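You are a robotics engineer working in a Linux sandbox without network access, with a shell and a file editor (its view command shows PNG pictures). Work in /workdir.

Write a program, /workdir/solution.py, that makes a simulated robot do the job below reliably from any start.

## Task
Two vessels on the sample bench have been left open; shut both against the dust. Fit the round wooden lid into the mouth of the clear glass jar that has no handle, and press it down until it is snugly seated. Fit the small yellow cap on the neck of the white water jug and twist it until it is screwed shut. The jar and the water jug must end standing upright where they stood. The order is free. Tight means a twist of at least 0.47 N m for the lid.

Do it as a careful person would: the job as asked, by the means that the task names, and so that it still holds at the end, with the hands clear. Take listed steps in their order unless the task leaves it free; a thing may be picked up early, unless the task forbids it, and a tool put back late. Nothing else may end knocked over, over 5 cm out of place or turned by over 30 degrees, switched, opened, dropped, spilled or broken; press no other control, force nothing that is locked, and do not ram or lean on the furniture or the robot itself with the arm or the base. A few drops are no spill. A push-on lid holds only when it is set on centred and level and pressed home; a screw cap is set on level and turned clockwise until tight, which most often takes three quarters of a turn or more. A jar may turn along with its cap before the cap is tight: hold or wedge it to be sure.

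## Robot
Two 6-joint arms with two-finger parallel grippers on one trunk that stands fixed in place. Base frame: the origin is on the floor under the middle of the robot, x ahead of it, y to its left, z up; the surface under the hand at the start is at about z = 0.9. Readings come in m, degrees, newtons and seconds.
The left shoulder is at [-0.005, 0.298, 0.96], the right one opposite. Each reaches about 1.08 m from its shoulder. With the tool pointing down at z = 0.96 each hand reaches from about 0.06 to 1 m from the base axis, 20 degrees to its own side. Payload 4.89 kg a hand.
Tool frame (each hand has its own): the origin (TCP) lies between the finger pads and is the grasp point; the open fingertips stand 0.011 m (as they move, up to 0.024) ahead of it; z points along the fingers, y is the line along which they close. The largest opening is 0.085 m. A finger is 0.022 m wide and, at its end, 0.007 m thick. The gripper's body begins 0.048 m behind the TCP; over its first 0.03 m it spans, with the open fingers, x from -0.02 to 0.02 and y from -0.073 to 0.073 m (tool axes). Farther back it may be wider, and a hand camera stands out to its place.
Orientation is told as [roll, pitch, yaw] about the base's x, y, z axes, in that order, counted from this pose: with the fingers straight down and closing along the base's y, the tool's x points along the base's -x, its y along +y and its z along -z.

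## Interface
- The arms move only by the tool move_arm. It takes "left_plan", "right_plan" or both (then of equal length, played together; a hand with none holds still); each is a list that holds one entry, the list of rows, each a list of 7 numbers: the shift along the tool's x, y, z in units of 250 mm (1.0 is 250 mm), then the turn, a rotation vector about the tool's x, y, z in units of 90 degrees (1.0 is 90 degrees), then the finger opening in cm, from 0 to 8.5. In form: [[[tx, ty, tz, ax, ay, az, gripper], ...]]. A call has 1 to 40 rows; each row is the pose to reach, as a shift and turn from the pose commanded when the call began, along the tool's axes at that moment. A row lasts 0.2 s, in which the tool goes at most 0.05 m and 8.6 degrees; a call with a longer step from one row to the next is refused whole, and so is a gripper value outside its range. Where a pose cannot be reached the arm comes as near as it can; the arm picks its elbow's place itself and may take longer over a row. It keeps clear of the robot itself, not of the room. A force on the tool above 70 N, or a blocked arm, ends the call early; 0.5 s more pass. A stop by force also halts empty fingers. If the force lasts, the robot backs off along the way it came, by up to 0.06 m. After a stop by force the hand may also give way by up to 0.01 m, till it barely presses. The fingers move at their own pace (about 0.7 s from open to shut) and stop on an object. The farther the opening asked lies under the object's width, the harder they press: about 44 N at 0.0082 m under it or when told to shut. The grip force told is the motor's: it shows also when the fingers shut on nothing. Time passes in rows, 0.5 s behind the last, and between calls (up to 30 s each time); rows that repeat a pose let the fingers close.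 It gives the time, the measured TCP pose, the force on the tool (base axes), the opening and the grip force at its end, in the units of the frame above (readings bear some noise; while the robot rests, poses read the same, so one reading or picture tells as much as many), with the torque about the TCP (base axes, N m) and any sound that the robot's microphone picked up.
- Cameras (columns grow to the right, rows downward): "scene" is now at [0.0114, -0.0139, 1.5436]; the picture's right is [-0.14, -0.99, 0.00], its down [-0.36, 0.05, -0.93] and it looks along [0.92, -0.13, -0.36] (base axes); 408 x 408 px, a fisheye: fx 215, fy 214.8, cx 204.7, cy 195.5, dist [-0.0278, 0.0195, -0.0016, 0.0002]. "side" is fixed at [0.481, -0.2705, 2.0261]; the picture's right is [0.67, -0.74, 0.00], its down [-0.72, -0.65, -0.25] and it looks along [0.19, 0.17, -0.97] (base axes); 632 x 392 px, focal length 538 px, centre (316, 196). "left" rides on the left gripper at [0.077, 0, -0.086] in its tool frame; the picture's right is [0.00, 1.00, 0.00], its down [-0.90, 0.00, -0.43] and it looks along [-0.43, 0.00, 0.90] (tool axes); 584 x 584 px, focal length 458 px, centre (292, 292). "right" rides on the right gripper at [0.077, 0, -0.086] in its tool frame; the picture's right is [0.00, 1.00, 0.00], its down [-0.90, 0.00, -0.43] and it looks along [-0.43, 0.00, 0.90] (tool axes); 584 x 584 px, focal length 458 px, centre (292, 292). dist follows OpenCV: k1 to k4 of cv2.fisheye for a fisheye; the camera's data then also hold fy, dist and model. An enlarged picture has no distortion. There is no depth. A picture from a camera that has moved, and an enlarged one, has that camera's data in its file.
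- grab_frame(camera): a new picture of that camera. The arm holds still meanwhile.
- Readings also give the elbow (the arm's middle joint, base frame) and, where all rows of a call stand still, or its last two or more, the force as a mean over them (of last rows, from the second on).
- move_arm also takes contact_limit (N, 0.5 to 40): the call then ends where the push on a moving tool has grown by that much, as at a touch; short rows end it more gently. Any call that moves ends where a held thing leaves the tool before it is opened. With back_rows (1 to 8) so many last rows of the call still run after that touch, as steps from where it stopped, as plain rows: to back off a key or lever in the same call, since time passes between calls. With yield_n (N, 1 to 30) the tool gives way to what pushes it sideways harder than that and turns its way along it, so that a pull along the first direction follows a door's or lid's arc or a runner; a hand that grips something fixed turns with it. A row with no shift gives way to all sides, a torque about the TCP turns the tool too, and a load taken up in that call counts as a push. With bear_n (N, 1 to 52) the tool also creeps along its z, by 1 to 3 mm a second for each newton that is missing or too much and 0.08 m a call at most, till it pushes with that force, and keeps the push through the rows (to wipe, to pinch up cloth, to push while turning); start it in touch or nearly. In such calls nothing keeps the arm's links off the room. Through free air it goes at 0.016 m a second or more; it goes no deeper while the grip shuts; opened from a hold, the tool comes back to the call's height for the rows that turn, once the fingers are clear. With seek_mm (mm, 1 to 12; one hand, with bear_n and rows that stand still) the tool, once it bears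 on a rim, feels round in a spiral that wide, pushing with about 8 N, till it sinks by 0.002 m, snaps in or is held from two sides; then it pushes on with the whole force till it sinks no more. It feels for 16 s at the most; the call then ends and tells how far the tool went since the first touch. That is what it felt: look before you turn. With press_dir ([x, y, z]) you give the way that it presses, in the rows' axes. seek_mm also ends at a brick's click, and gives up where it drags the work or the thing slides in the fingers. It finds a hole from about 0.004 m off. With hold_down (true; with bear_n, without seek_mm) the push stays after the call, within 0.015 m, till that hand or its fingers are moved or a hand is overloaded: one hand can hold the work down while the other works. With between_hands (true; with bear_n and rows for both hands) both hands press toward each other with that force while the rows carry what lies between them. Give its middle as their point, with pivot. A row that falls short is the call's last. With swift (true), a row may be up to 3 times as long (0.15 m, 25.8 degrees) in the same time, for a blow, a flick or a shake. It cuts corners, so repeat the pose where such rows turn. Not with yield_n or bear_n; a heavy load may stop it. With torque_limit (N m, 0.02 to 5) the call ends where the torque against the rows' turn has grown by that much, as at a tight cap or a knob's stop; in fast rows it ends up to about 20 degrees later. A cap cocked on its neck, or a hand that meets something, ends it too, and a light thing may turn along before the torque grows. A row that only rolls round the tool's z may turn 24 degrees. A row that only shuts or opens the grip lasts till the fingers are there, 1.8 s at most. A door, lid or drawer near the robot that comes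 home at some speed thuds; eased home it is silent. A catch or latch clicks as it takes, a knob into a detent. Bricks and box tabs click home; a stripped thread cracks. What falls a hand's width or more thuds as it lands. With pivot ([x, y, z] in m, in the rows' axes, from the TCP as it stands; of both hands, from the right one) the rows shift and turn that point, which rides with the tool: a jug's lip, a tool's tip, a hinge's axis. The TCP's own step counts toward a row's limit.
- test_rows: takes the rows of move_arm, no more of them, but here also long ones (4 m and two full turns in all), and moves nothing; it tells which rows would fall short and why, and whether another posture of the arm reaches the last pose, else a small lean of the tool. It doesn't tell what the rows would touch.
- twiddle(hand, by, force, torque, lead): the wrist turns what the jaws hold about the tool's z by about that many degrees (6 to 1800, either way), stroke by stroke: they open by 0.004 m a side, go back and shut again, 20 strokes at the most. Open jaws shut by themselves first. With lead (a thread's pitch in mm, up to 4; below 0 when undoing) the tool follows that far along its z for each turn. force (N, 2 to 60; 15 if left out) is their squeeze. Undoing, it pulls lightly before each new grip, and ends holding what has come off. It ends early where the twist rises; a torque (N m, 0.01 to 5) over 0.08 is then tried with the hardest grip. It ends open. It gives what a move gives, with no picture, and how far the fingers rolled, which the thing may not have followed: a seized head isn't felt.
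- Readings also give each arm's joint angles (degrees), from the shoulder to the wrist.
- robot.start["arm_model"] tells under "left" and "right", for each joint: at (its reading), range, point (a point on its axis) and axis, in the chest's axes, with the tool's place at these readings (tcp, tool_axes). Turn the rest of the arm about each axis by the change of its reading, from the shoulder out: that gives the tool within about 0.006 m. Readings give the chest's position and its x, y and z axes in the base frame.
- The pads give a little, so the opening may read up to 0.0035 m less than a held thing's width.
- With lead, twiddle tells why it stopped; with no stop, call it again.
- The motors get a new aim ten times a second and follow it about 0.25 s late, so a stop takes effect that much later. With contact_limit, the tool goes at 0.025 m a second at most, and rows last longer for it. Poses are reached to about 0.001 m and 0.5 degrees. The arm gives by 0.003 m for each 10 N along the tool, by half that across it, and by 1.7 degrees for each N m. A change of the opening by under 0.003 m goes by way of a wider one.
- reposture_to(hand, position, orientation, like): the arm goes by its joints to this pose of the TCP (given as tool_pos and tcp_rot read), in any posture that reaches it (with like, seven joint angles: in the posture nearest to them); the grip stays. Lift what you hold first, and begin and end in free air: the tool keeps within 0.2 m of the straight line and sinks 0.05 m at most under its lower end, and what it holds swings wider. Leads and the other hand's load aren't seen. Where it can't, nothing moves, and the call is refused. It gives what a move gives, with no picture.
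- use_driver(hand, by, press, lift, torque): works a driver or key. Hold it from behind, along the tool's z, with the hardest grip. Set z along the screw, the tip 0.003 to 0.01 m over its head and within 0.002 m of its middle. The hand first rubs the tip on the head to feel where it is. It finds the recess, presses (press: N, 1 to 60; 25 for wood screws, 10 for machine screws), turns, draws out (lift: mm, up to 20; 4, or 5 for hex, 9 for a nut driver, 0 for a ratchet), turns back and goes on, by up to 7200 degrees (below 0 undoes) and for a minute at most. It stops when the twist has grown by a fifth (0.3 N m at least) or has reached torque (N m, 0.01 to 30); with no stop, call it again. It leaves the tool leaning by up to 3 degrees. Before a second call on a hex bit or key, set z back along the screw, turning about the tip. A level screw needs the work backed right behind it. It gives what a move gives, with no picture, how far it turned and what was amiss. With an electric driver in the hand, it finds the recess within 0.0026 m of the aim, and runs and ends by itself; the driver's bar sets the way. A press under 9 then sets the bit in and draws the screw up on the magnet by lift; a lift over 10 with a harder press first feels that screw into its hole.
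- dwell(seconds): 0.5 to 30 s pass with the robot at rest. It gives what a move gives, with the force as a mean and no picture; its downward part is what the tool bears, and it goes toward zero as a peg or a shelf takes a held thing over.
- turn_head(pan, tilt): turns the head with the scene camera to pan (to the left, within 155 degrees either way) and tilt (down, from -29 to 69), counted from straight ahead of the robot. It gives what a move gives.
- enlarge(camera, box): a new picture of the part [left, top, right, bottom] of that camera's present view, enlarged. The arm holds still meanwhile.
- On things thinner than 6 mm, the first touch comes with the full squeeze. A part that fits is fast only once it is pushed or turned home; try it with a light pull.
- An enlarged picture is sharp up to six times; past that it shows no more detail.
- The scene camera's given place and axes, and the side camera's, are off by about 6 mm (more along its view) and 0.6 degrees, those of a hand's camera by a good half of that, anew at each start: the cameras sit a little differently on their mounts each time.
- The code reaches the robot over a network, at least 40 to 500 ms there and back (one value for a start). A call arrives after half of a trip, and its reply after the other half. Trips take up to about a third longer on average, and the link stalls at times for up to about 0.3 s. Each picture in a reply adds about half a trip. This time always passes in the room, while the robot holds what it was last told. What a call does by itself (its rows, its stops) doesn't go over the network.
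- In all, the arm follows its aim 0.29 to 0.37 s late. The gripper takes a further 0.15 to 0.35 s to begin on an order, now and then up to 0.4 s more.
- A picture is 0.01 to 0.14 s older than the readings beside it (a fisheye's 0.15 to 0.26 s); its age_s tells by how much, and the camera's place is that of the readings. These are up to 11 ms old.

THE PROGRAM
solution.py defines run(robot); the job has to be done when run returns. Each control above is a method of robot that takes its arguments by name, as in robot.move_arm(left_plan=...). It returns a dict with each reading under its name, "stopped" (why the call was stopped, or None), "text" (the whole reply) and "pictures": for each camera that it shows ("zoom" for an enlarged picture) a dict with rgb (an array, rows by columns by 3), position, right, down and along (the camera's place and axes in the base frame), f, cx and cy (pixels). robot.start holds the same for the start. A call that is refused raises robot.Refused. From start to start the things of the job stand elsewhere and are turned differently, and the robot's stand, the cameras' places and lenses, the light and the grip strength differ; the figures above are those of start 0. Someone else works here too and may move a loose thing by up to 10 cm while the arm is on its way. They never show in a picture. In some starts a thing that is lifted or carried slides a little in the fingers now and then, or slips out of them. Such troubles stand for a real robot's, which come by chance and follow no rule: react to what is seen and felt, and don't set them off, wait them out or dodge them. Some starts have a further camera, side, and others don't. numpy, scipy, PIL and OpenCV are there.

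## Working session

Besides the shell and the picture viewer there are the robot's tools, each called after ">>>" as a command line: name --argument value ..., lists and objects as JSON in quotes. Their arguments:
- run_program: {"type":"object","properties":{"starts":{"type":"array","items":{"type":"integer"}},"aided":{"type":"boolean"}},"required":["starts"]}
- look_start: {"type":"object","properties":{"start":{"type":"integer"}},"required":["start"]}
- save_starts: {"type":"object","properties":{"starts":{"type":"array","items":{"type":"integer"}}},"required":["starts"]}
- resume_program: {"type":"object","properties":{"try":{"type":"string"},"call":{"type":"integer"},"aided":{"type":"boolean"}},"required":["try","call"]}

Start 0 reads:
clock: 0.0
left_tool_pos: [0.3748, 0.1005, 1.2597]
left_tcp_rot: [0.0, 0.0, 0.0]
left_contact_force: [0.6, 1.2, -0.2]
left_ft_torque: [-0.01, -0.02, 0.02]
left_width: 0.0855
left_grip_force: 0.1
left_joint angles: [28.1, -6.1, 0.0, 78.4, 72.3, 90.0, 28.1]
left_elbow: [0.0168, 0.4336, 1.3834]
right_tool_pos: [0.4154, -0.2285, 1.2846]
right_tcp_rot: [0.0, 0.0, 0.0]
right_contact_force: [-0.1, -0.7, 0.2]
right_ft_torque: [-0.05, 0.02, 0.01]
right_width: 0.0855
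right_grip_force: 0.1
right_joint angles: [8.9, -11.1, 0.0, 78.6, 67.6, 90.0, 8.9]
right_elbow: [-0.0207, -0.4272, 1.3803]
chest position: [-0.0, -0.0, 0.9601]
chest axes: [[1.0, 0.0, 0.0], [0.0, 1.0, 0.0], [0.0, 0.0, 1.0]]
head pan, tilt: [-8.2, 21.3]
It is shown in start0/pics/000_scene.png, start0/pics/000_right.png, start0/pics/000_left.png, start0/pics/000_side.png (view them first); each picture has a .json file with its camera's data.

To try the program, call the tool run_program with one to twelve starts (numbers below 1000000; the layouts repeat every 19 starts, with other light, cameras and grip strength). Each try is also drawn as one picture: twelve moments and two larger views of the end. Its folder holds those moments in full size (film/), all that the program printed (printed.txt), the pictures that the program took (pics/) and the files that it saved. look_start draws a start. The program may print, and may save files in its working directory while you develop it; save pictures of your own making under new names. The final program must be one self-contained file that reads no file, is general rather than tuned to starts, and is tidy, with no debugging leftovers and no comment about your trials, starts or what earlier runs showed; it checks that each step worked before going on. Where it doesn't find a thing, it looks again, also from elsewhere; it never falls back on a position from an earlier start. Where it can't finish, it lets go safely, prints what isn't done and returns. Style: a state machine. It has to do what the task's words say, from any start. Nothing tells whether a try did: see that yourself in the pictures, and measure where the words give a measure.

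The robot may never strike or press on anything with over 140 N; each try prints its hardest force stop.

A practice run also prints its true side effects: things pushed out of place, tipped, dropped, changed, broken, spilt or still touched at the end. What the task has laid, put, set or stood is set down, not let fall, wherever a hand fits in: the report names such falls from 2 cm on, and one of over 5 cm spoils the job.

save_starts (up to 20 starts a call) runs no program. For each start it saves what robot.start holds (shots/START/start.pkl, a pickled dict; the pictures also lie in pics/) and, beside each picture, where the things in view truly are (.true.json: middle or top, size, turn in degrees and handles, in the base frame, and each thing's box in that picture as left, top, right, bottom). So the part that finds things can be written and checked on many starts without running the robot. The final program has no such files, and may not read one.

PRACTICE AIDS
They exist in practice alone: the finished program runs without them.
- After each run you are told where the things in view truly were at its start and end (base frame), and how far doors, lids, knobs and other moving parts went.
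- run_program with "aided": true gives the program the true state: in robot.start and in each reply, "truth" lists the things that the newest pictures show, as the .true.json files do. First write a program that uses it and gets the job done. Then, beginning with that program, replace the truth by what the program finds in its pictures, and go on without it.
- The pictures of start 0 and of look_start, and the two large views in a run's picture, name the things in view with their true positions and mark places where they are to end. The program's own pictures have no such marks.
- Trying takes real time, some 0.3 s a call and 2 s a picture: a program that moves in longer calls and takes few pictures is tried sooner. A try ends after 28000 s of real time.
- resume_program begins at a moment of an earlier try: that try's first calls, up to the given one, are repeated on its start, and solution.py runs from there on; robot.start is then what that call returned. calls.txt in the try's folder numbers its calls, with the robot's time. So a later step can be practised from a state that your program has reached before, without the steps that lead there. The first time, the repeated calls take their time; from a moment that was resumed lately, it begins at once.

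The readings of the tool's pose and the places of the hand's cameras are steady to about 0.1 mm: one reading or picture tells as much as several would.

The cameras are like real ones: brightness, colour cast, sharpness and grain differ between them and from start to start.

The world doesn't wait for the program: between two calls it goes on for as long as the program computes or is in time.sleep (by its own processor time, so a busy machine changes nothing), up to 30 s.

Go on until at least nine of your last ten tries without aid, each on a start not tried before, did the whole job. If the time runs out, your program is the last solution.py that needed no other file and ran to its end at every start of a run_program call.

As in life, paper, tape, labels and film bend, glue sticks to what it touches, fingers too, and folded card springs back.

```bash
cd /workdir; ls -laR . | head -60; cat start0/pics/*.json; nproc; free -g; python3 -c "import cv2, numpy, scipy; print(cv2.__version__, numpy.__version__, scipy.__version__)"
```

```text
.:
total 16
drwxr-xr-x  4 agent agent 4096 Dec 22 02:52 .
drwxr-xr-x 22 root  root  4096 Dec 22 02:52 ..
drwxr-xr-x  2 agent agent 4096 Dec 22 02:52 pics
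drwxr-xr-x  3 agent agent 4096 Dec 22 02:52 start0

./pics:
total 8
drwxr-xr-x 2 agent agent 4096 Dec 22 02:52 .
drwxr-xr-x 4 agent agent 4096 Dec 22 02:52 ..

./start0:
total 12
drwxr-xr-x 3 agent agent 4096 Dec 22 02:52 .
drwxr-xr-x 4 agent agent 4096 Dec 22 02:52 ..
drwxr-xr-x 2 agent agent 4096 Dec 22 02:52 pics

./start0/pics:
total 1412
drwxr-xr-x 2 agent agent   4096 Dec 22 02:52 .
drwxr-xr-x 3 agent agent   4096 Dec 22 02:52 ..
-rw-r--r-- 1 agent agent    195 Jan  1  1970 000_left.json
-rw-r--r-- 1 agent agent 369986 Jan  1  1970 000_left.png
-rw-r--r-- 1 agent agent    192 Jan  1  1970 000_right.json
-rw-r--r-- 1 agent agent 394816 Jan  1  1970 000_right.png
-rw-r--r-- 1 agent agent    277 Jan  1  1970 000_scene.json
-rw-r--r-- 1 agent agent 234300 Jan  1  1970 000_scene.png
-rw-r--r-- 1 agent agent    198 Jan  1  1970 000_side.json
-rw-r--r-- 1 agent agent 412539 Jan  1  1970 000_side.png
{"position": [0.2986, 0.0995, 1.3454], "right": [0.0001, 1.0, 0.0006], "down": [0.9028, -0.0004, 0.4301], "along": [0.4301, 0.0005, -0.9028], "f": 457.5, "cx": 292.0, "cy": 292.0, "age_s": 0.033}{"position": [0.3383, -0.2285, 1.3708], "right": [0.0001, 1.0, 0.0007], "down": [0.9028, -0.0003, 0.43], "along": [0.43, 0.0006, -0.9028], "f": 457.5, "cx": 292.0, "cy": 292.0, "age_s": 0.024}{"position": [0.0114, -0.0139, 1.5436], "right": [-0.1419, -0.9899, 0.0], "down": [-0.3591, 0.0515, -0.9319], "along": [0.9225, -0.1323, -0.3627], "f": 215.0, "cx": 204.7, "cy": 195.5, "fy": 214.8, "dist": [-0.0278, 0.0195, -0.0016, 0.0002], "model": "fisheye", "age_s": 0.195}{"position": [0.481, -0.2705, 2.0261], "right": [0.6676, -0.7445, 0.0], "down": [-0.7202, -0.6459, -0.2533], "along": [0.1885, 0.1691, -0.9674], "f": 538.5, "cx": 316.0, "cy": 196.0, "age_s": 0.086}2
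               total        used        free      shared  buff/cache   available
Mem:               3           0           3           0           0           3
Swap:              0           0           0
4.12.0 2.3.5 1.16.1
```

View /workdir/start0/pics/000_scene.png

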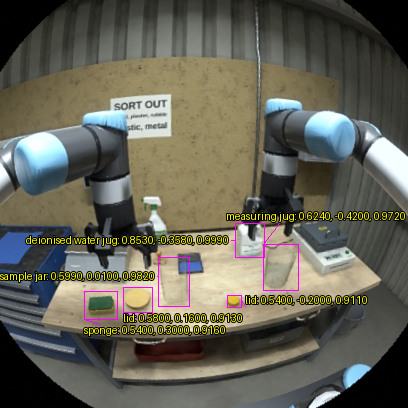

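View /workdir/start0/pics/000_right.png

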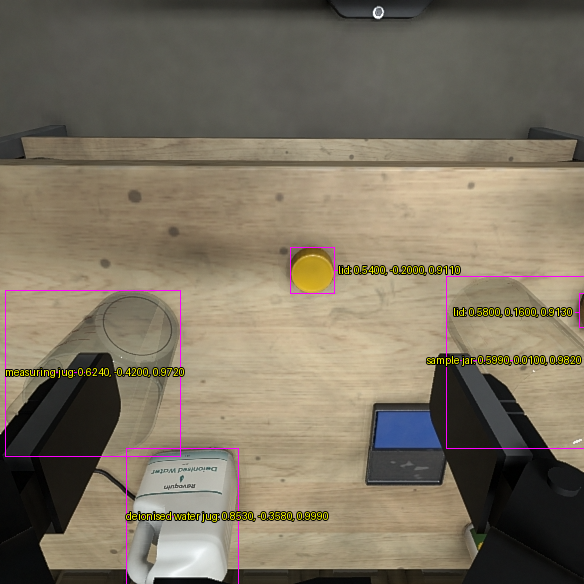

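View /workdir/start0/pics/000_left.png

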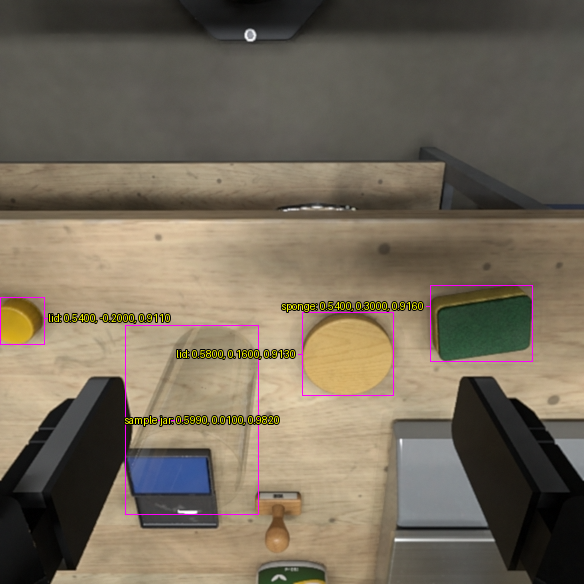

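View /workdir/start0/pics/000_side.png

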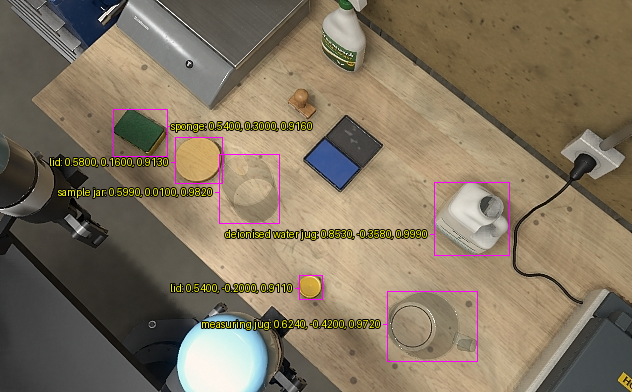

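>>> save_starts --starts '[0,1,2,3,4,5,6,7,8,9,10,11,12,13,14,15,16,17,18]'

```text
shots/0: start.pkl, pics/000_scene.true.json, pics/000_right.true.json, pics/000_left.true.json, pics/000_side.true.json
shots/1: start.pkl, pics/000_scene.true.json, pics/000_right.true.json, pics/000_left.true.json, pics/000_side.true.json
shots/2: start.pkl, pics/000_scene.true.json, pics/000_right.true.json, pics/000_left.true.json, pics/000_side.true.json
shots/3: start.pkl, pics/000_scene.true.json, pics/000_right.true.json, pics/000_left.true.json, pics/000_side.true.json
shots/4: start.pkl, pics/000_scene.true.json, pics/000_right.true.json, pics/000_left.true.json, pics/000_side.true.json
shots/5: start.pkl, pics/000_scene.true.json, pics/000_right.true.json, pics/000_left.true.json, pics/000_side.true.json
shots/6: start.pkl, pics/000_scene.true.json, pics/000_right.true.json, pics/000_left.true.json, pics/000_side.true.json
shots/7: start.pkl, pics/000_scene.true.json, pics/000_right.true.json, pics/000_left.true.json, pics/000_side.true.json
shots/8: start.pkl, pics/000_scene.true.json, pics/000_right.true.json, pics/000_left.true.json, pics/000_side.true.json
shots/9: start.pkl, pics/000_scene.true.json, pics/000_right.true.json, pics/000_left.true.json, pics/000_side.true.json
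shots/10: start.pkl, pics/000_scene.true.json, pics/000_right.true.json, pics/000_left.true.json, pics/000_side.true.json
shots/11: start.pkl, pics/000_scene.true.json, pics/000_right.true.json, pics/000_left.true.json, pics/000_side.true.json
shots/12: start.pkl, pics/000_scene.true.json, pics/000_right.true.json, pics/000_left.true.json, pics/000_side.true.json
shots/13: start.pkl, pics/000_scene.true.json, pics/000_right.true.json, pics/000_left.true.json, pics/000_side.true.json
shots/14: start.pkl, pics/000_scene.true.json, pics/000_right.true.json, pics/000_left.true.json, pics/000_side.true.json
shots/15: start.pkl, pics/000_scene.true.json, pics/000_right.true.json, pics/000_left.true.json, pics/000_side.true.json
shots/16: start.pkl, pics/000_scene.true.json, pics/000_right.true.json, pics/000_left.true.json, pics/000_side.true.json
shots/17: start.pkl, pics/000_scene.true.json, pics/000_right.true.json, pics/000_left.true.json, pics/000_side.true.json
shots/18: start.pkl, pics/000_scene.true.json, pics/000_right.true.json, pics/000_left.true.json, pics/000_side.true.json
```

```bash
cd /workdir; ls shots/0/pics; cat shots/0/pics/000_scene.true.json; echo; python3 -c "
import pickle
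d=pickle.load(open('shots/0/start.pkl','rb'))
for k,v in d.items():
    if k=='pictures':
        for c,p in v.items(): print(c,{a:(b if a!='rgb' else b.shape) for a,b in p.items()})
    else: print(k,':',v)
"
```

```text
000_left.json
000_left.png
000_left.true.json
000_right.json
000_right.png
000_right.true.json
000_scene.json
000_scene.png
000_scene.true.json
000_side.json
000_side.png
000_side.true.json
{"time_s": 0.0, "things": [{"name": "sample jar", "centre": [0.599, 0.01, 0.982], "size": [0.1, 0.1, 0.164], "yaw": 109.0, "tilt": 0, "foot_top_z": [0.9, 1.064], "box": [158, 257, 189, 306]}, {"name": "deionised water jug", "centre": [0.853, -0.358, 0.999], "size": [0.12, 0.085, 0.198], "yaw": -86.0, "tilt": 0, "foot_top_z": [0.9, 1.098], "handles": [[0.856, -0.402, 1.016]], "box": [235, 223, 264, 257]}, {"name": "lid", "centre": [0.54, -0.2, 0.911], "size": [0.048, 0.048, 0.022], "yaw": 90.0, "tilt": 0, "foot_top_z": [0.9, 0.922], "box": [227, 295, 241, 307]}, {"name": "lid", "centre": [0.58, 0.16, 0.913], "size": [0.1, 0.1, 0.025], "yaw": 90.0, "tilt": 0, "foot_top_z": [0.9, 0.925], "box": [123, 287, 152, 312]}, {"name": "measuring jug", "centre": [0.624, -0.42, 0.972], "size": [0.173, 0.12, 0.145], "yaw": -70.0, "tilt": 0, "foot_top_z": [0.9, 1.045], "handles": [[0.651, -0.495, 0.98]], "box": [263, 244, 298, 290]}, {"name": "sponge", "centre": [0.54, 0.3, 0.916], "corners": [[0.503, 0.339, 0.903], [0.518, 0.251, 0.917], [0.577, 0.261, 0.903], [0.562, 0.349, 0.903]], "top_z": 0.932, "box": [84, 291, 117, 319]}]}
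stopped : None
text : clock: 0.0
left_tool_pos: [0.3748, 0.1005, 1.2597]
left_tcp_rot: [0.0, 0.0, 0.0]
left_contact_force: [0.6, 1.2, -0.2]
left_ft_torque: [-0.01, -0.02, 0.02]
left_width: 0.0855
left_grip_force: 0.1
left_joint angles: [28.1, -6.1, 0.0, 78.4, 72.3, 90.0, 28.1]
left_elbow: [0.0168, 0.4336, 1.3834]
right_tool_pos: [0.4154, -0.2285, 1.2846]
right_tcp_rot: [0.0, 0.0, 0.0]
right_contact_force: [-0.1, -0.7, 0.2]
right_ft_torque: [-0.05, 0.02, 0.01]
right_width: 0.0855
right_grip_force: 0.1
right_joint angles: [8.9, -11.1, 0.0, 78.6, 67.6, 90.0, 8.9]
right_elbow: [-0.0207, -0.4272, 1.3803]
chest position: [-0.0, -0.0, 0.9601]
chest axes: [[1.0, 0.0, 0.0], [0.0, 1.0, 0.0], [0.0, 0.0, 1.0]]
head pan, tilt: [-8.2, 21.3]
clock : 0.0
left_tool_pos : [0.3748, 0.1005, 1.2597]
left_tcp_rot : [0.0, 0.0, 0.0]
left_contact_force : [0.6, 1.2, -0.2]
left_ft_torque : [-0.01, -0.02, 0.02]
left_width : 0.0855
left_grip_force : 0.1
left_joint angles : [28.1, -6.1, 0.0, 78.4, 72.3, 90.0, 28.1]
left_elbow : [0.0168, 0.4336, 1.3834]
right_tool_pos : [0.4154, -0.2285, 1.2846]
right_tcp_rot : [0.0, 0.0, 0.0]
right_contact_force : [-0.1, -0.7, 0.2]
right_ft_torque : [-0.05, 0.02, 0.01]
right_width : 0.0855
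right_grip_force : 0.1
right_joint angles : [8.9, -11.1, 0.0, 78.6, 67.6, 90.0, 8.9]
right_elbow : [-0.0207, -0.4272, 1.3803]
chest position : [-0.0, -0.0, 0.9601]
chest axes : [[1.0, 0.0, 0.0], [0.0, 1.0, 0.0], [0.0, 0.0, 1.0]]
head pan, tilt : [-8.2, 21.3]
scene {'position': array([ 0.0114, -0.0139,  1.5436]), 'right': array([-0.1419, -0.9899,  0.    ]), 'down': array([-0.3591,  0.0515, -0.9319]), 'along': array([ 0.9225, -0.1323, -0.3627]), 'f': 215.0, 'cx': 204.7, 'cy': 195.5, 'fy': 214.8, 'dist': array([-0.0278,  0.0195, -0.0016,  0.0002]), 'model': 'fisheye', 'age_s': 0.195, 'rgb': (408, 408, 3)}
right {'position': array([ 0.3383, -0.2285,  1.3708]), 'right': array([1.e-04, 1.e+00, 7.e-04]), 'down': array([ 9.028e-01, -3.000e-04,  4.300e-01]), 'along': array([ 4.300e-01,  6.000e-04, -9.028e-01]), 'f': 457.5, 'cx': 292.0, 'cy': 292.0, 'age_s': 0.024, 'rgb': (584, 584, 3)}
left {'position': array([0.2986, 0.0995, 1.3454]), 'right': array([1.e-04, 1.e+00, 6.e-04]), 'down': array([ 9.028e-01, -4.000e-04,  4.301e-01]), 'along': array([ 4.301e-01,  5.000e-04, -9.028e-01]), 'f': 457.5, 'cx': 292.0, 'cy': 292.0, 'age_s': 0.033, 'rgb': (584, 584, 3)}
side {'position': array([ 0.481 , -0.2705,  2.0261]), 'right': array([ 0.6676, -0.7445,  0.    ]), 'down': array([-0.7202, -0.6459, -0.2533]), 'along': array([ 0.1885,  0.1691, -0.9674]), 'f': 538.5, 'cx': 316.0, 'cy': 196.0, 'age_s': 0.086, 'rgb': (392, 632, 3)}
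arm_model : {'left': {'at': [28.05, -6.12, 0.0, 78.43, 72.31, 90.0, 28.05], 'range': [[-170.0, 170.0], [-95.0, 112.0], [0.0, 0.0], [2.0, 164.0], [-66.0, 273.0], [-170.0, 170.0], [-175.0, 175.0]], 'point': [[0.06, 0.42, 0.0], [-0.0049, 0.2982, 0.0], [-0.0049, 0.2982, 0.0], [0.0168, 0.4351, 0.4226], [0.3463, 0.2595, 0.5417], [0.2866, 0.1474, 0.5417], [0.3749, 0.1004, 0.4417]], 'axis': [[0.0, 0.0, -1.0], [0.4703, 0.8825, 0.0], [0.0, 0.0, 0.0], [0.4703, 0.8825, 0.0], [-0.4703, -0.8825, 0.0], [0.8825, -0.4703, 0.0], [0.0, 0.0, 1.0]], 'slides': [False, False, False, False, False, False, False], 'tcp': [0.3749, 0.1004, 0.2996], 'tool_axes': [[-1.0, 0.0, 0.0], [0.0, 1.0, 0.0], [0.0, 0.0, -1.0]]}, 'right': {'at': [8.89, -11.07, 0.0, 78.65, 67.58, 90.0, 8.89], 'range': [[-170.0, 170.0], [-95.0, 112.0], [0.0, 0.0], [2.0, 164.0], [-66.0, 273.0], [-170.0, 170.0], [-175.0, 175.0]], 'point': [[0.06, -0.42, 0.0], [0.0387, -0.2837, 0.0], [0.0387, -0.2837, 0.0], [-0.0217, -0.4257, 0.4171], [0.3363, -0.3697, 0.5666], [0.3167, -0.2442, 0.5666], [0.4155, -0.2288, 0.4666]], 'axis': [[0.0, 0.0, 1.0], [-0.1546, 0.988, 0.0], [0.0, 0.0, 0.0], [-0.1546, 0.988, 0.0], [0.1546, -0.988, 0.0], [-0.988, -0.1546, 0.0], [0.0, 0.0, -1.0]], 'slides': [False, False, False, False, False, False, False], 'tcp': [0.4155, -0.2288, 0.3246], 'tool_axes': [[-1.0, 0.0, 0.0], [0.0, 1.0, 0.0], [0.0, 0.0, -1.0]]}}
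```

```bash
cd /workdir; cat > dump.py <<'E'
import pickle, json, glob, sys
for s in range(19):
    d=pickle.load(open(f'shots/{s}/start.pkl','rb'))
    th={}
    for f in glob.glob(f'shots/{s}/pics/*.true.json'):
        for t in json.load(open(f))['things']:
            th[(t['name'],tuple(t['centre']))]=t
    print('---',s,d['left_tool_pos'],d['right_tool_pos'],d['left_tcp_rot'],d['right_tcp_rot'],d['head pan, tilt'],d['chest position'],list(d['pictures']))
    for k in sorted(th):
        t=th[k]; print('   ',t['name'],t['centre'],t.get('size'),t.get('yaw'),t.get('foot_top_z'),t.get('handles',''))
E
python3 dump.py
```

```text
--- 0 [0.3748, 0.1005, 1.2597] [0.4154, -0.2285, 1.2846] [0.0, 0.0, 0.0] [0.0, 0.0, 0.0] [-8.2, 21.3] [-0.0, -0.0, 0.9601] ['scene', 'right', 'left', 'side']
    deionised water jug [0.853, -0.358, 0.999] [0.12, 0.085, 0.198] -86.0 [0.9, 1.098] [[0.856, -0.402, 1.016]]
    lid [0.54, -0.2, 0.911] [0.048, 0.048, 0.022] 90.0 [0.9, 0.922] 
    lid [0.58, 0.16, 0.913] [0.1, 0.1, 0.025] 90.0 [0.9, 0.925] 
    measuring jug [0.624, -0.42, 0.972] [0.173, 0.12, 0.145] -70.0 [0.9, 1.045] [[0.651, -0.495, 0.98]]
    sample jar [0.599, 0.01, 0.982] [0.1, 0.1, 0.164] 109.0 [0.9, 1.064] 
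    sponge [0.54, 0.3, 0.916] None None None 
--- 1 [0.414, 0.2312, 1.2721] [0.3469, -0.1737, 1.3378] [0.0, 0.0, 0.0] [0.1, 0.0, 0.0] [-15.6, 59.1] [0.0, -0.0001, 0.96] ['scene', 'right', 'left', 'side']
    deionised water jug [0.825, -0.086, 0.999] [0.12, 0.085, 0.198] 74.0 [0.9, 1.098] [[0.837, -0.043, 1.016]]
    lid [0.53, 0.26, 0.913] [0.1, 0.1, 0.025] 90.0 [0.9, 0.925] 
    measuring jug [0.494, -0.32, 0.972] [0.173, 0.12, 0.145] -70.0 [0.9, 1.045] [[0.521, -0.395, 0.98]]
    rubber stamp [0.694, 0.18, 0.939] [0.062, 0.032, 0.078] -90.0 [0.9, 0.978] [[0.694, 0.18, 0.961]]
    sample jar [0.444, 0.032, 0.982] [0.1, 0.1, 0.164] 60.0 [0.9, 1.064] 
    sample scale tare button [0.666, 0.41, 0.964] None None None [[0.666, 0.41, 0.966]]
    sponge [0.49, 0.4, 0.916] None None None 
--- 2 [0.3682, 0.1225, 1.271] [0.3521, -0.1634, 1.2996] [0.0, 0.0, 0.0] [0.1, 0.0, 0.0] [8.6, 38.7] [-0.0, -0.0, 0.96] ['scene', 'right', 'left', 'side']
    deionised water jug [0.821, -0.095, 0.999] [0.12, 0.085, 0.198] -164.0 [0.9, 1.098] [[0.778, -0.107, 1.016]]
    lid [0.54, -0.15, 0.911] [0.048, 0.048, 0.022] 90.0 [0.9, 0.922] 
    lid [0.58, 0.21, 0.913] [0.1, 0.1, 0.025] 90.0 [0.9, 0.925] 
    measuring jug [0.58, -0.308, 0.972] [0.173, 0.12, 0.145] -70.0 [0.9, 1.045] [[0.607, -0.383, 0.98]]
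    sample jar [0.533, 0.007, 0.982] [0.1, 0.1, 0.164] 80.0 [0.9, 1.064] 
--- 3 [0.4365, 0.1848, 1.2526] [0.4083, -0.2412, 1.2641] [0.0, 0.0, 0.0] [0.0, 0.0, 0.0] [-14.1, 45.8] [0.0001, 0.0, 0.9601] ['scene', 'right', 'left', 'side']
    deionised water jug [0.521, -0.095, 0.999] [0.12, 0.085, 0.198] -17.0 [0.9, 1.098] [[0.564, -0.108, 1.016]]
    lid [0.49, -0.2, 0.911] [0.048, 0.048, 0.022] 90.0 [0.9, 0.922] 
    lid [0.53, 0.16, 0.913] [0.1, 0.1, 0.025] 90.0 [0.9, 0.925] 
    measuring jug [0.53, -0.343, 0.972] [0.173, 0.12, 0.145] -70.0 [0.9, 1.045] [[0.558, -0.418, 0.98]]
    rubber stamp [0.73, 0.157, 0.939] [0.062, 0.032, 0.078] -90.0 [0.9, 0.978] [[0.73, 0.157, 0.961]]
    sample jar [0.51, 0.047, 0.982] [0.1, 0.1, 0.164] 90.0 [0.9, 1.064] 
    sample scale tare button [0.666, 0.31, 0.964] None None None [[0.666, 0.31, 0.966]]
    sponge [0.49, 0.3, 0.916] None None None 
--- 4 [0.4721, 0.3025, 1.2533] [0.3625, -0.138, 1.2765] [0.0, 0.0, 0.0] [0.2, 0.0, 0.0] [19.7, 45.8] [0.0, -0.0, 0.96] ['scene', 'right', 'left', 'side']
    deionised water jug [0.704, -0.102, 0.999] [0.12, 0.085, 0.198] 76.0 [0.9, 1.098] [[0.715, -0.059, 1.016]]
    lid [0.44, -0.1, 0.911] [0.048, 0.048, 0.022] 90.0 [0.9, 0.922] 
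    lid [0.48, 0.26, 0.913] [0.1, 0.1, 0.025] 90.0 [0.9, 0.925] 
    measuring jug [0.615, -0.32, 0.972] [0.173, 0.12, 0.145] -70.0 [0.9, 1.045] [[0.642, -0.395, 0.98]]
    sample jar [0.634, 0.173, 0.982] [0.1, 0.1, 0.164] 170.0 [0.9, 1.064] 
    sample scale [0.76, 0.47, 1.11] [0.32, 0.36, 0.42] -90.0 [0.9, 1.32] 
    sample scale tare button [0.616, 0.41, 0.964] None None None [[0.616, 0.41, 0.966]]
    sponge [0.44, 0.4, 0.916] None None None 
--- 5 [0.3756, 0.0979, 1.273] [0.3478, -0.1721, 1.3215] [0.0, 0.0, 0.0] [0.1, 0.0, 0.0] [1.1, 42.9] [-0.0001, -0.0001, 0.96] ['scene', 'right', 'left', 'side']
    deionised water jug [0.786, -0.257, 0.999] [0.12, 0.085, 0.198] -44.0 [0.9, 1.098] [[0.818, -0.288, 1.016]]
    lid [0.54, -0.15, 0.911] [0.048, 0.048, 0.022] 90.0 [0.9, 0.922] 
    lid [0.58, 0.21, 0.913] [0.1, 0.1, 0.025] 90.0 [0.9, 0.925] 
    measuring jug [0.58, -0.335, 0.972] [0.173, 0.12, 0.145] -70.0 [0.9, 1.045] [[0.607, -0.41, 0.98]]
    sample jar [0.519, 0.08, 0.982] [0.1, 0.1, 0.164] 161.0 [0.9, 1.064] 
--- 6 [0.358, 0.1491, 1.2888] [0.3517, -0.1635, 1.3274] [0.0, 0.0, 0.0] [0.1, 0.0, 0.0] [10.5, 49.9] [-0.0001, -0.0, 0.9601] ['scene', 'right', 'left', 'side']
    deionised water jug [0.762, -0.231, 0.999] [0.12, 0.085, 0.198] -95.0 [0.9, 1.098] [[0.758, -0.275, 1.016]]
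    lid [0.49, -0.15, 0.911] [0.048, 0.048, 0.022] 90.0 [0.9, 0.922] 
    lid [0.53, 0.21, 0.913] [0.1, 0.1, 0.025] 90.0 [0.9, 0.925] 
    sample jar [0.508, 0.065, 0.982] [0.1, 0.1, 0.164] -54.0 [0.9, 1.064] 
    sponge [0.49, 0.35, 0.916] None None None 
--- 7 [0.3773, 0.0914, 1.2546] [0.3825, -0.2796, 1.2885] [0.0, 0.0, 0.0] [0.0, -0.2, 0.1] [1.9, 39.3] [0.0, -0.0001, 0.9601] ['scene', 'right', 'left', 'side']
    deionised water jug [0.588, -0.229, 0.999] [0.12, 0.085, 0.198] 81.0 [0.9, 1.098] [[0.595, -0.185, 1.016]]
    lid [0.44, -0.2, 0.911] [0.048, 0.048, 0.022] 90.0 [0.9, 0.922] 
    lid [0.48, 0.16, 0.913] [0.1, 0.1, 0.025] 90.0 [0.9, 0.925] 
    measuring jug [0.579, -0.42, 0.972] [0.173, 0.12, 0.145] -70.0 [0.9, 1.045] [[0.607, -0.495, 0.98]]
    sample jar [0.447, -0.01, 0.982] [0.1, 0.1, 0.164] 78.0 [0.9, 1.064] 
    sample scale tare button [0.616, 0.31, 0.964] None None None [[0.616, 0.31, 0.966]]
    sponge [0.44, 0.3, 0.916] None None None 
--- 8 [0.3589, 0.1467, 1.3062] [0.4921, -0.2683, 1.2395] [0.0, 0.0, 0.0] [0.0, 0.0, 0.0] [24.5, 59.4] [0.0001, 0.0001, 0.9599] ['scene', 'right', 'left', 'side']
    deionised water jug [0.889, -0.098, 0.999] [0.12, 0.085, 0.198] -3.0 [0.9, 1.098] [[0.933, -0.1, 1.016]]
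    lid [0.49, -0.1, 0.911] [0.048, 0.048, 0.022] 90.0 [0.9, 0.922] 
    lid [0.53, 0.26, 0.913] [0.1, 0.1, 0.025] 90.0 [0.9, 0.925] 
    measuring jug [0.53, -0.252, 0.972] [0.173, 0.12, 0.145] -70.0 [0.9, 1.045] [[0.557, -0.327, 0.98]]
    sample jar [0.555, 0.002, 0.982] [0.1, 0.1, 0.164] 161.0 [0.9, 1.064] 
--- 9 [0.3756, 0.0982, 1.2393] [0.3454, -0.1766, 1.2912] [0.0, 0.0, 0.0] [0.1, 0.0, 0.0] [-12.5, 62.0] [0.0001, 0.0001, 0.9599] ['scene', 'right', 'left', 'side']
    deionised water jug [0.655, -0.2, 0.999] [0.12, 0.085, 0.198] 67.0 [0.9, 1.098] [[0.673, -0.159, 1.016]]
    lid [0.49, -0.15, 0.911] [0.048, 0.048, 0.022] 90.0 [0.9, 0.922] 
    lid [0.53, 0.21, 0.913] [0.1, 0.1, 0.025] 90.0 [0.9, 0.925] 
    measuring jug [0.53, -0.416, 0.972] [0.173, 0.12, 0.145] -70.0 [0.9, 1.045] [[0.557, -0.491, 0.98]]
    sample jar [0.426, 0.002, 0.982] [0.1, 0.1, 0.164] -163.0 [0.9, 1.064] 
    sponge [0.49, 0.35, 0.916] None None None 
--- 10 [0.43, 0.1999, 1.2524] [0.3566, -0.1526, 1.291] [0.0, 0.0, 0.0] [0.2, 0.0, 0.0] [16.4, 46.6] [-0.0, 0.0002, 0.96] ['scene', 'right', 'left', 'side']
    deionised water jug [0.704, -0.157, 0.999] [0.12, 0.085, 0.198] -40.0 [0.9, 1.098] [[0.738, -0.185, 1.016]]
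    lid [0.49, -0.1, 0.911] [0.048, 0.048, 0.022] 90.0 [0.9, 0.922] 
    lid [0.53, 0.26, 0.913] [0.1, 0.1, 0.025] 90.0 [0.9, 0.925] 
    measuring jug [0.53, -0.29, 0.972] [0.173, 0.12, 0.145] -70.0 [0.9, 1.045] [[0.557, -0.365, 0.98]]
    rubber stamp [0.73, 0.21, 0.939] [0.062, 0.032, 0.078] -90.0 [0.9, 0.978] [[0.73, 0.21, 0.961]]
    sample jar [0.434, 0.115, 0.982] [0.1, 0.1, 0.164] -148.0 [0.9, 1.064] 
    sample scale tare button [0.666, 0.41, 0.964] None None None [[0.666, 0.41, 0.966]]
    sponge [0.49, 0.4, 0.916] None None None 
--- 11 [0.4385, 0.1813, 1.233] [0.4884, -0.2756, 1.241] [0.0, 0.0, 0.0] [0.0, 0.0, 0.0] [17.5, 43.4] [0.0001, 0.0001, 0.96] ['scene', 'right', 'left', 'side']
    deionised water jug [0.859, -0.244, 0.999] [0.12, 0.085, 0.198] 159.0 [0.9, 1.098] [[0.817, -0.228, 1.016]]
    lid [0.49, -0.1, 0.911] [0.048, 0.048, 0.022] 90.0 [0.9, 0.922] 
    lid [0.53, 0.26, 0.913] [0.1, 0.1, 0.025] 90.0 [0.9, 0.925] 
    measuring jug [0.65, -0.32, 0.972] [0.173, 0.12, 0.145] -70.0 [0.9, 1.045] [[0.677, -0.395, 0.98]]
    sample jar [0.481, 0.103, 0.982] [0.1, 0.1, 0.164] 56.0 [0.9, 1.064] 
    sponge [0.49, 0.4, 0.916] None None None 
--- 12 [0.3659, 0.1288, 1.2674] [0.4975, -0.2582, 1.2425] [0.0, 0.0, 0.0] [0.0, 0.0, 0.0] [-5.3, 60.2] [0.0001, -0.0, 0.96] ['scene', 'right', 'left', 'side']
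    deionised water jug [0.667, -0.23, 0.999] [0.12, 0.085, 0.198] -39.0 [0.9, 1.098] [[0.702, -0.258, 1.016]]
    lid [0.44, -0.2, 0.911] [0.048, 0.048, 0.022] 90.0 [0.9, 0.922] 
    lid [0.48, 0.16, 0.913] [0.1, 0.1, 0.025] 90.0 [0.9, 0.925] 
    measuring jug [0.567, -0.42, 0.972] [0.173, 0.12, 0.145] -70.0 [0.9, 1.045] [[0.594, -0.495, 0.98]]
    sample jar [0.482, -0.007, 0.982] [0.1, 0.1, 0.164] 51.0 [0.9, 1.064] 
    sample scale tare button [0.616, 0.31, 0.964] None None None [[0.616, 0.31, 0.966]]
    sponge [0.44, 0.3, 0.916] None None None 
--- 13 [0.4429, 0.17, 1.2385] [0.3556, -0.1551, 1.2779] [0.0, 0.0, 0.0] [0.1, 0.0, 0.0] [-10.5, 46.0] [0.0, 0.0001, 0.9602] ['scene', 'right', 'left', 'side']
    deionised water jug [0.47, -0.256, 0.999] [0.12, 0.085, 0.198] 149.0 [0.9, 1.098] [[0.432, -0.233, 1.016]]
    lid [0.49, -0.15, 0.911] [0.048, 0.048, 0.022] 90.0 [0.9, 0.922] 
    lid [0.53, 0.21, 0.913] [0.1, 0.1, 0.025] 90.0 [0.9, 0.925] 
    rubber stamp [0.73, 0.048, 0.939] [0.062, 0.032, 0.078] -90.0 [0.9, 0.978] [[0.73, 0.048, 0.961]]
    sample jar [0.543, 0.073, 0.982] [0.1, 0.1, 0.164] 147.0 [0.9, 1.064] 
    sample scale tare button [0.666, 0.36, 0.964] None None None [[0.666, 0.36, 0.966]]
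    sponge [0.49, 0.35, 0.916] None None None 
--- 14 [0.3831, 0.0621, 1.2415] [0.4102, -0.2381, 1.266] [0.0, 0.0, 0.0] [0.0, 0.0, 0.0] [6.0, 26.4] [-0.0, 0.0002, 0.9601] ['scene', 'right', 'left', 'side']
    deionised water jug [0.898, -0.27, 0.999] [0.12, 0.085, 0.198] 42.0 [0.9, 1.098] [[0.931, -0.24, 1.016]]
    lid [0.49, -0.2, 0.911] [0.048, 0.048, 0.022] 90.0 [0.9, 0.922] 
    lid [0.53, 0.16, 0.913] [0.1, 0.1, 0.025] 90.0 [0.9, 0.925] 
    measuring jug [0.53, -0.491, 0.972] [0.173, 0.12, 0.145] -70.0 [0.9, 1.045] [[0.558, -0.566, 0.98]]
    sample jar [0.438, -0.007, 0.982] [0.1, 0.1, 0.164] 67.0 [0.9, 1.064] 
    sponge [0.49, 0.3, 0.916] None None None 
--- 15 [0.4515, 0.1454, 1.209] [0.3374, -0.1915, 1.3347] [0.0, 0.0, 0.0] [0.0, 0.0, 0.0] [11.6, 29.7] [0.0001, -0.0, 0.9599] ['scene', 'right', 'left', 'side']
    deionised water jug [0.82, -0.3, 0.999] [0.12, 0.085, 0.198] -91.0 [0.9, 1.098] [[0.819, -0.344, 1.016]]
    left sample bench drawer [0.578, 0.129, 0.778] None None None [[0.396, 0.129, 0.798]]
    lid [0.49, -0.2, 0.911] [0.048, 0.048, 0.022] 90.0 [0.9, 0.922] 
    lid [0.53, 0.16, 0.913] [0.1, 0.1, 0.025] 90.0 [0.9, 0.925] 
    rubber stamp [0.73, 0.05, 0.939] [0.062, 0.032, 0.078] -90.0 [0.9, 0.978] [[0.73, 0.05, 0.961]]
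    sample jar [0.479, -0.012, 0.982] [0.1, 0.1, 0.164] -13.0 [0.9, 1.064] 
    sponge [0.49, 0.3, 0.916] None None None 
--- 16 [0.459, 0.1204, 1.2094] [0.4006, -0.254, 1.2884] [0.0, -0.1, 0.0] [0.0, 0.0, 0.0] [4.3, 53.3] [-0.0001, 0.0002, 0.96] ['scene', 'right', 'left', 'side']
    deionised water jug [0.828, -0.25, 0.999] [0.12, 0.085, 0.198] -127.0 [0.9, 1.098] [[0.801, -0.286, 1.016]]
    ink pad [0.71, -0.057, 0.908] [0.11, 0.144, 0.016] -90.0 [0.9, 0.916] 
    lid [0.49, -0.15, 0.911] [0.048, 0.048, 0.022] 90.0 [0.9, 0.922] 
    lid [0.53, 0.21, 0.913] [0.1, 0.1, 0.025] 90.0 [0.9, 0.925] 
    measuring jug [0.53, -0.418, 0.972] [0.173, 0.12, 0.145] -70.0 [0.9, 1.045] [[0.557, -0.493, 0.98]]
    rubber stamp [0.73, 0.083, 0.939] [0.062, 0.032, 0.078] -90.0 [0.9, 0.978] [[0.73, 0.083, 0.961]]
    sample jar [0.548, 0.027, 0.982] [0.1, 0.1, 0.164] -52.0 [0.9, 1.064] 
    sample scale tare button [0.666, 0.36, 0.964] None None None [[0.666, 0.36, 0.966]]
    sponge [0.49, 0.35, 0.916] None None None 
--- 17 [0.4562, 0.1303, 1.2092] [0.4144, -0.2304, 1.2779] [0.0, -0.1, 0.0] [0.0, 0.0, 0.0] [9.3, 52.6] [0.0, 0.0, 0.9601] ['scene', 'right', 'left', 'side']
    deionised water jug [0.778, -0.177, 0.999] [0.12, 0.085, 0.198] -100.0 [0.9, 1.098] [[0.77, -0.221, 1.016]]
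    ink pad [0.66, 0.025, 0.908] [0.11, 0.144, 0.016] -90.0 [0.9, 0.916] 
    left sample bench drawer [0.528, 0.179, 0.778] None None None [[0.346, 0.179, 0.798]]
    lid [0.44, -0.15, 0.911] [0.048, 0.048, 0.022] 90.0 [0.9, 0.922] 
    lid [0.48, 0.21, 0.913] [0.1, 0.1, 0.025] 90.0 [0.9, 0.925] 
    measuring jug [0.48, -0.336, 0.972] [0.173, 0.12, 0.145] -70.0 [0.9, 1.045] [[0.508, -0.411, 0.98]]
    rubber stamp [0.68, 0.165, 0.939] [0.062, 0.032, 0.078] -90.0 [0.9, 0.978] [[0.68, 0.165, 0.961]]
    sample jar [0.494, 0.049, 0.982] [0.1, 0.1, 0.164] -61.0 [0.9, 1.064] 
    sample scale tare button [0.616, 0.36, 0.964] None None None [[0.616, 0.36, 0.966]]
    sponge [0.44, 0.35, 0.916] None None None 
    spray bottle trigger [0.88, 0.187, 1.125] None None None [[0.88, 0.194, 1.12]]
--- 18 [0.4563, 0.1292, 1.209] [0.4183, -0.2228, 1.2569] [0.0, 0.0, 0.1] [0.0, 0.0, 0.0] [-2.7, 41.5] [0.0001, -0.0001, 0.96] ['scene', 'right', 'left', 'side']
    deionised water jug [0.77, -0.303, 0.999] [0.12, 0.085, 0.198] -115.0 [0.9, 1.098] [[0.751, -0.343, 1.016]]
    ink pad [0.66, 0.034, 0.908] [0.11, 0.144, 0.016] -90.0 [0.9, 0.916] 
    left sample bench drawer [0.528, 0.179, 0.778] None None None [[0.346, 0.179, 0.798]]
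    lid [0.44, -0.15, 0.911] [0.048, 0.048, 0.022] 90.0 [0.9, 0.922] 
    lid [0.48, 0.21, 0.913] [0.1, 0.1, 0.025] 90.0 [0.9, 0.925] 
    measuring jug [0.48, -0.326, 0.972] [0.173, 0.12, 0.145] -70.0 [0.9, 1.045] [[0.508, -0.401, 0.98]]
    rubber stamp [0.68, 0.174, 0.939] [0.062, 0.032, 0.078] -90.0 [0.9, 0.978] [[0.68, 0.174, 0.961]]
    sample jar [0.425, 0.024, 0.982] [0.1, 0.1, 0.164] -165.0 [0.9, 1.064] 
    sample scale tare button [0.616, 0.36, 0.964] None None None [[0.616, 0.36, 0.966]]
    sponge [0.44, 0.35, 0.916] None None None 
```

```bash
cd /workdir; mkdir -p v; cat > mont.py <<'E'
import pickle, cv2, numpy as np, sys
def mont(ims, cols, size=None):
    if size: ims=[cv2.resize(i,size,interpolation=cv2.INTER_AREA) for i in ims]
    h=max(i.shape[0] for i in ims); w=max(i.shape[1] for i in ims)
    rows=(len(ims)+cols-1)//cols
    M=np.zeros((rows*h,cols*w,3),np.uint8)
    for k,i in enumerate(ims):
        M[k//cols*h:k//cols*h+i.shape[0],k%cols*w:k%cols*w+i.shape[1]]=i
    return M
if __name__=='__main__':
    for cam in ['side','scene','left','right']:
        ims=[]
        for s in range(19):
            d=pickle.load(open(f'shots/{s}/start.pkl','rb'))
            im=d['pictures'][cam]['rgb'][:,:,::-1].copy()
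            cv2.putText(im,str(s),(5,25),0,0.9,(0,0,255),2)
            ims.append(im)
        cv2.imwrite(f'v/{cam}_a.png',mont(ims[:9],3))
        cv2.imwrite(f'v/{cam}_b.png',mont(ims[9:],4))
E
python3 mont.py
```

```text
(no output)
```

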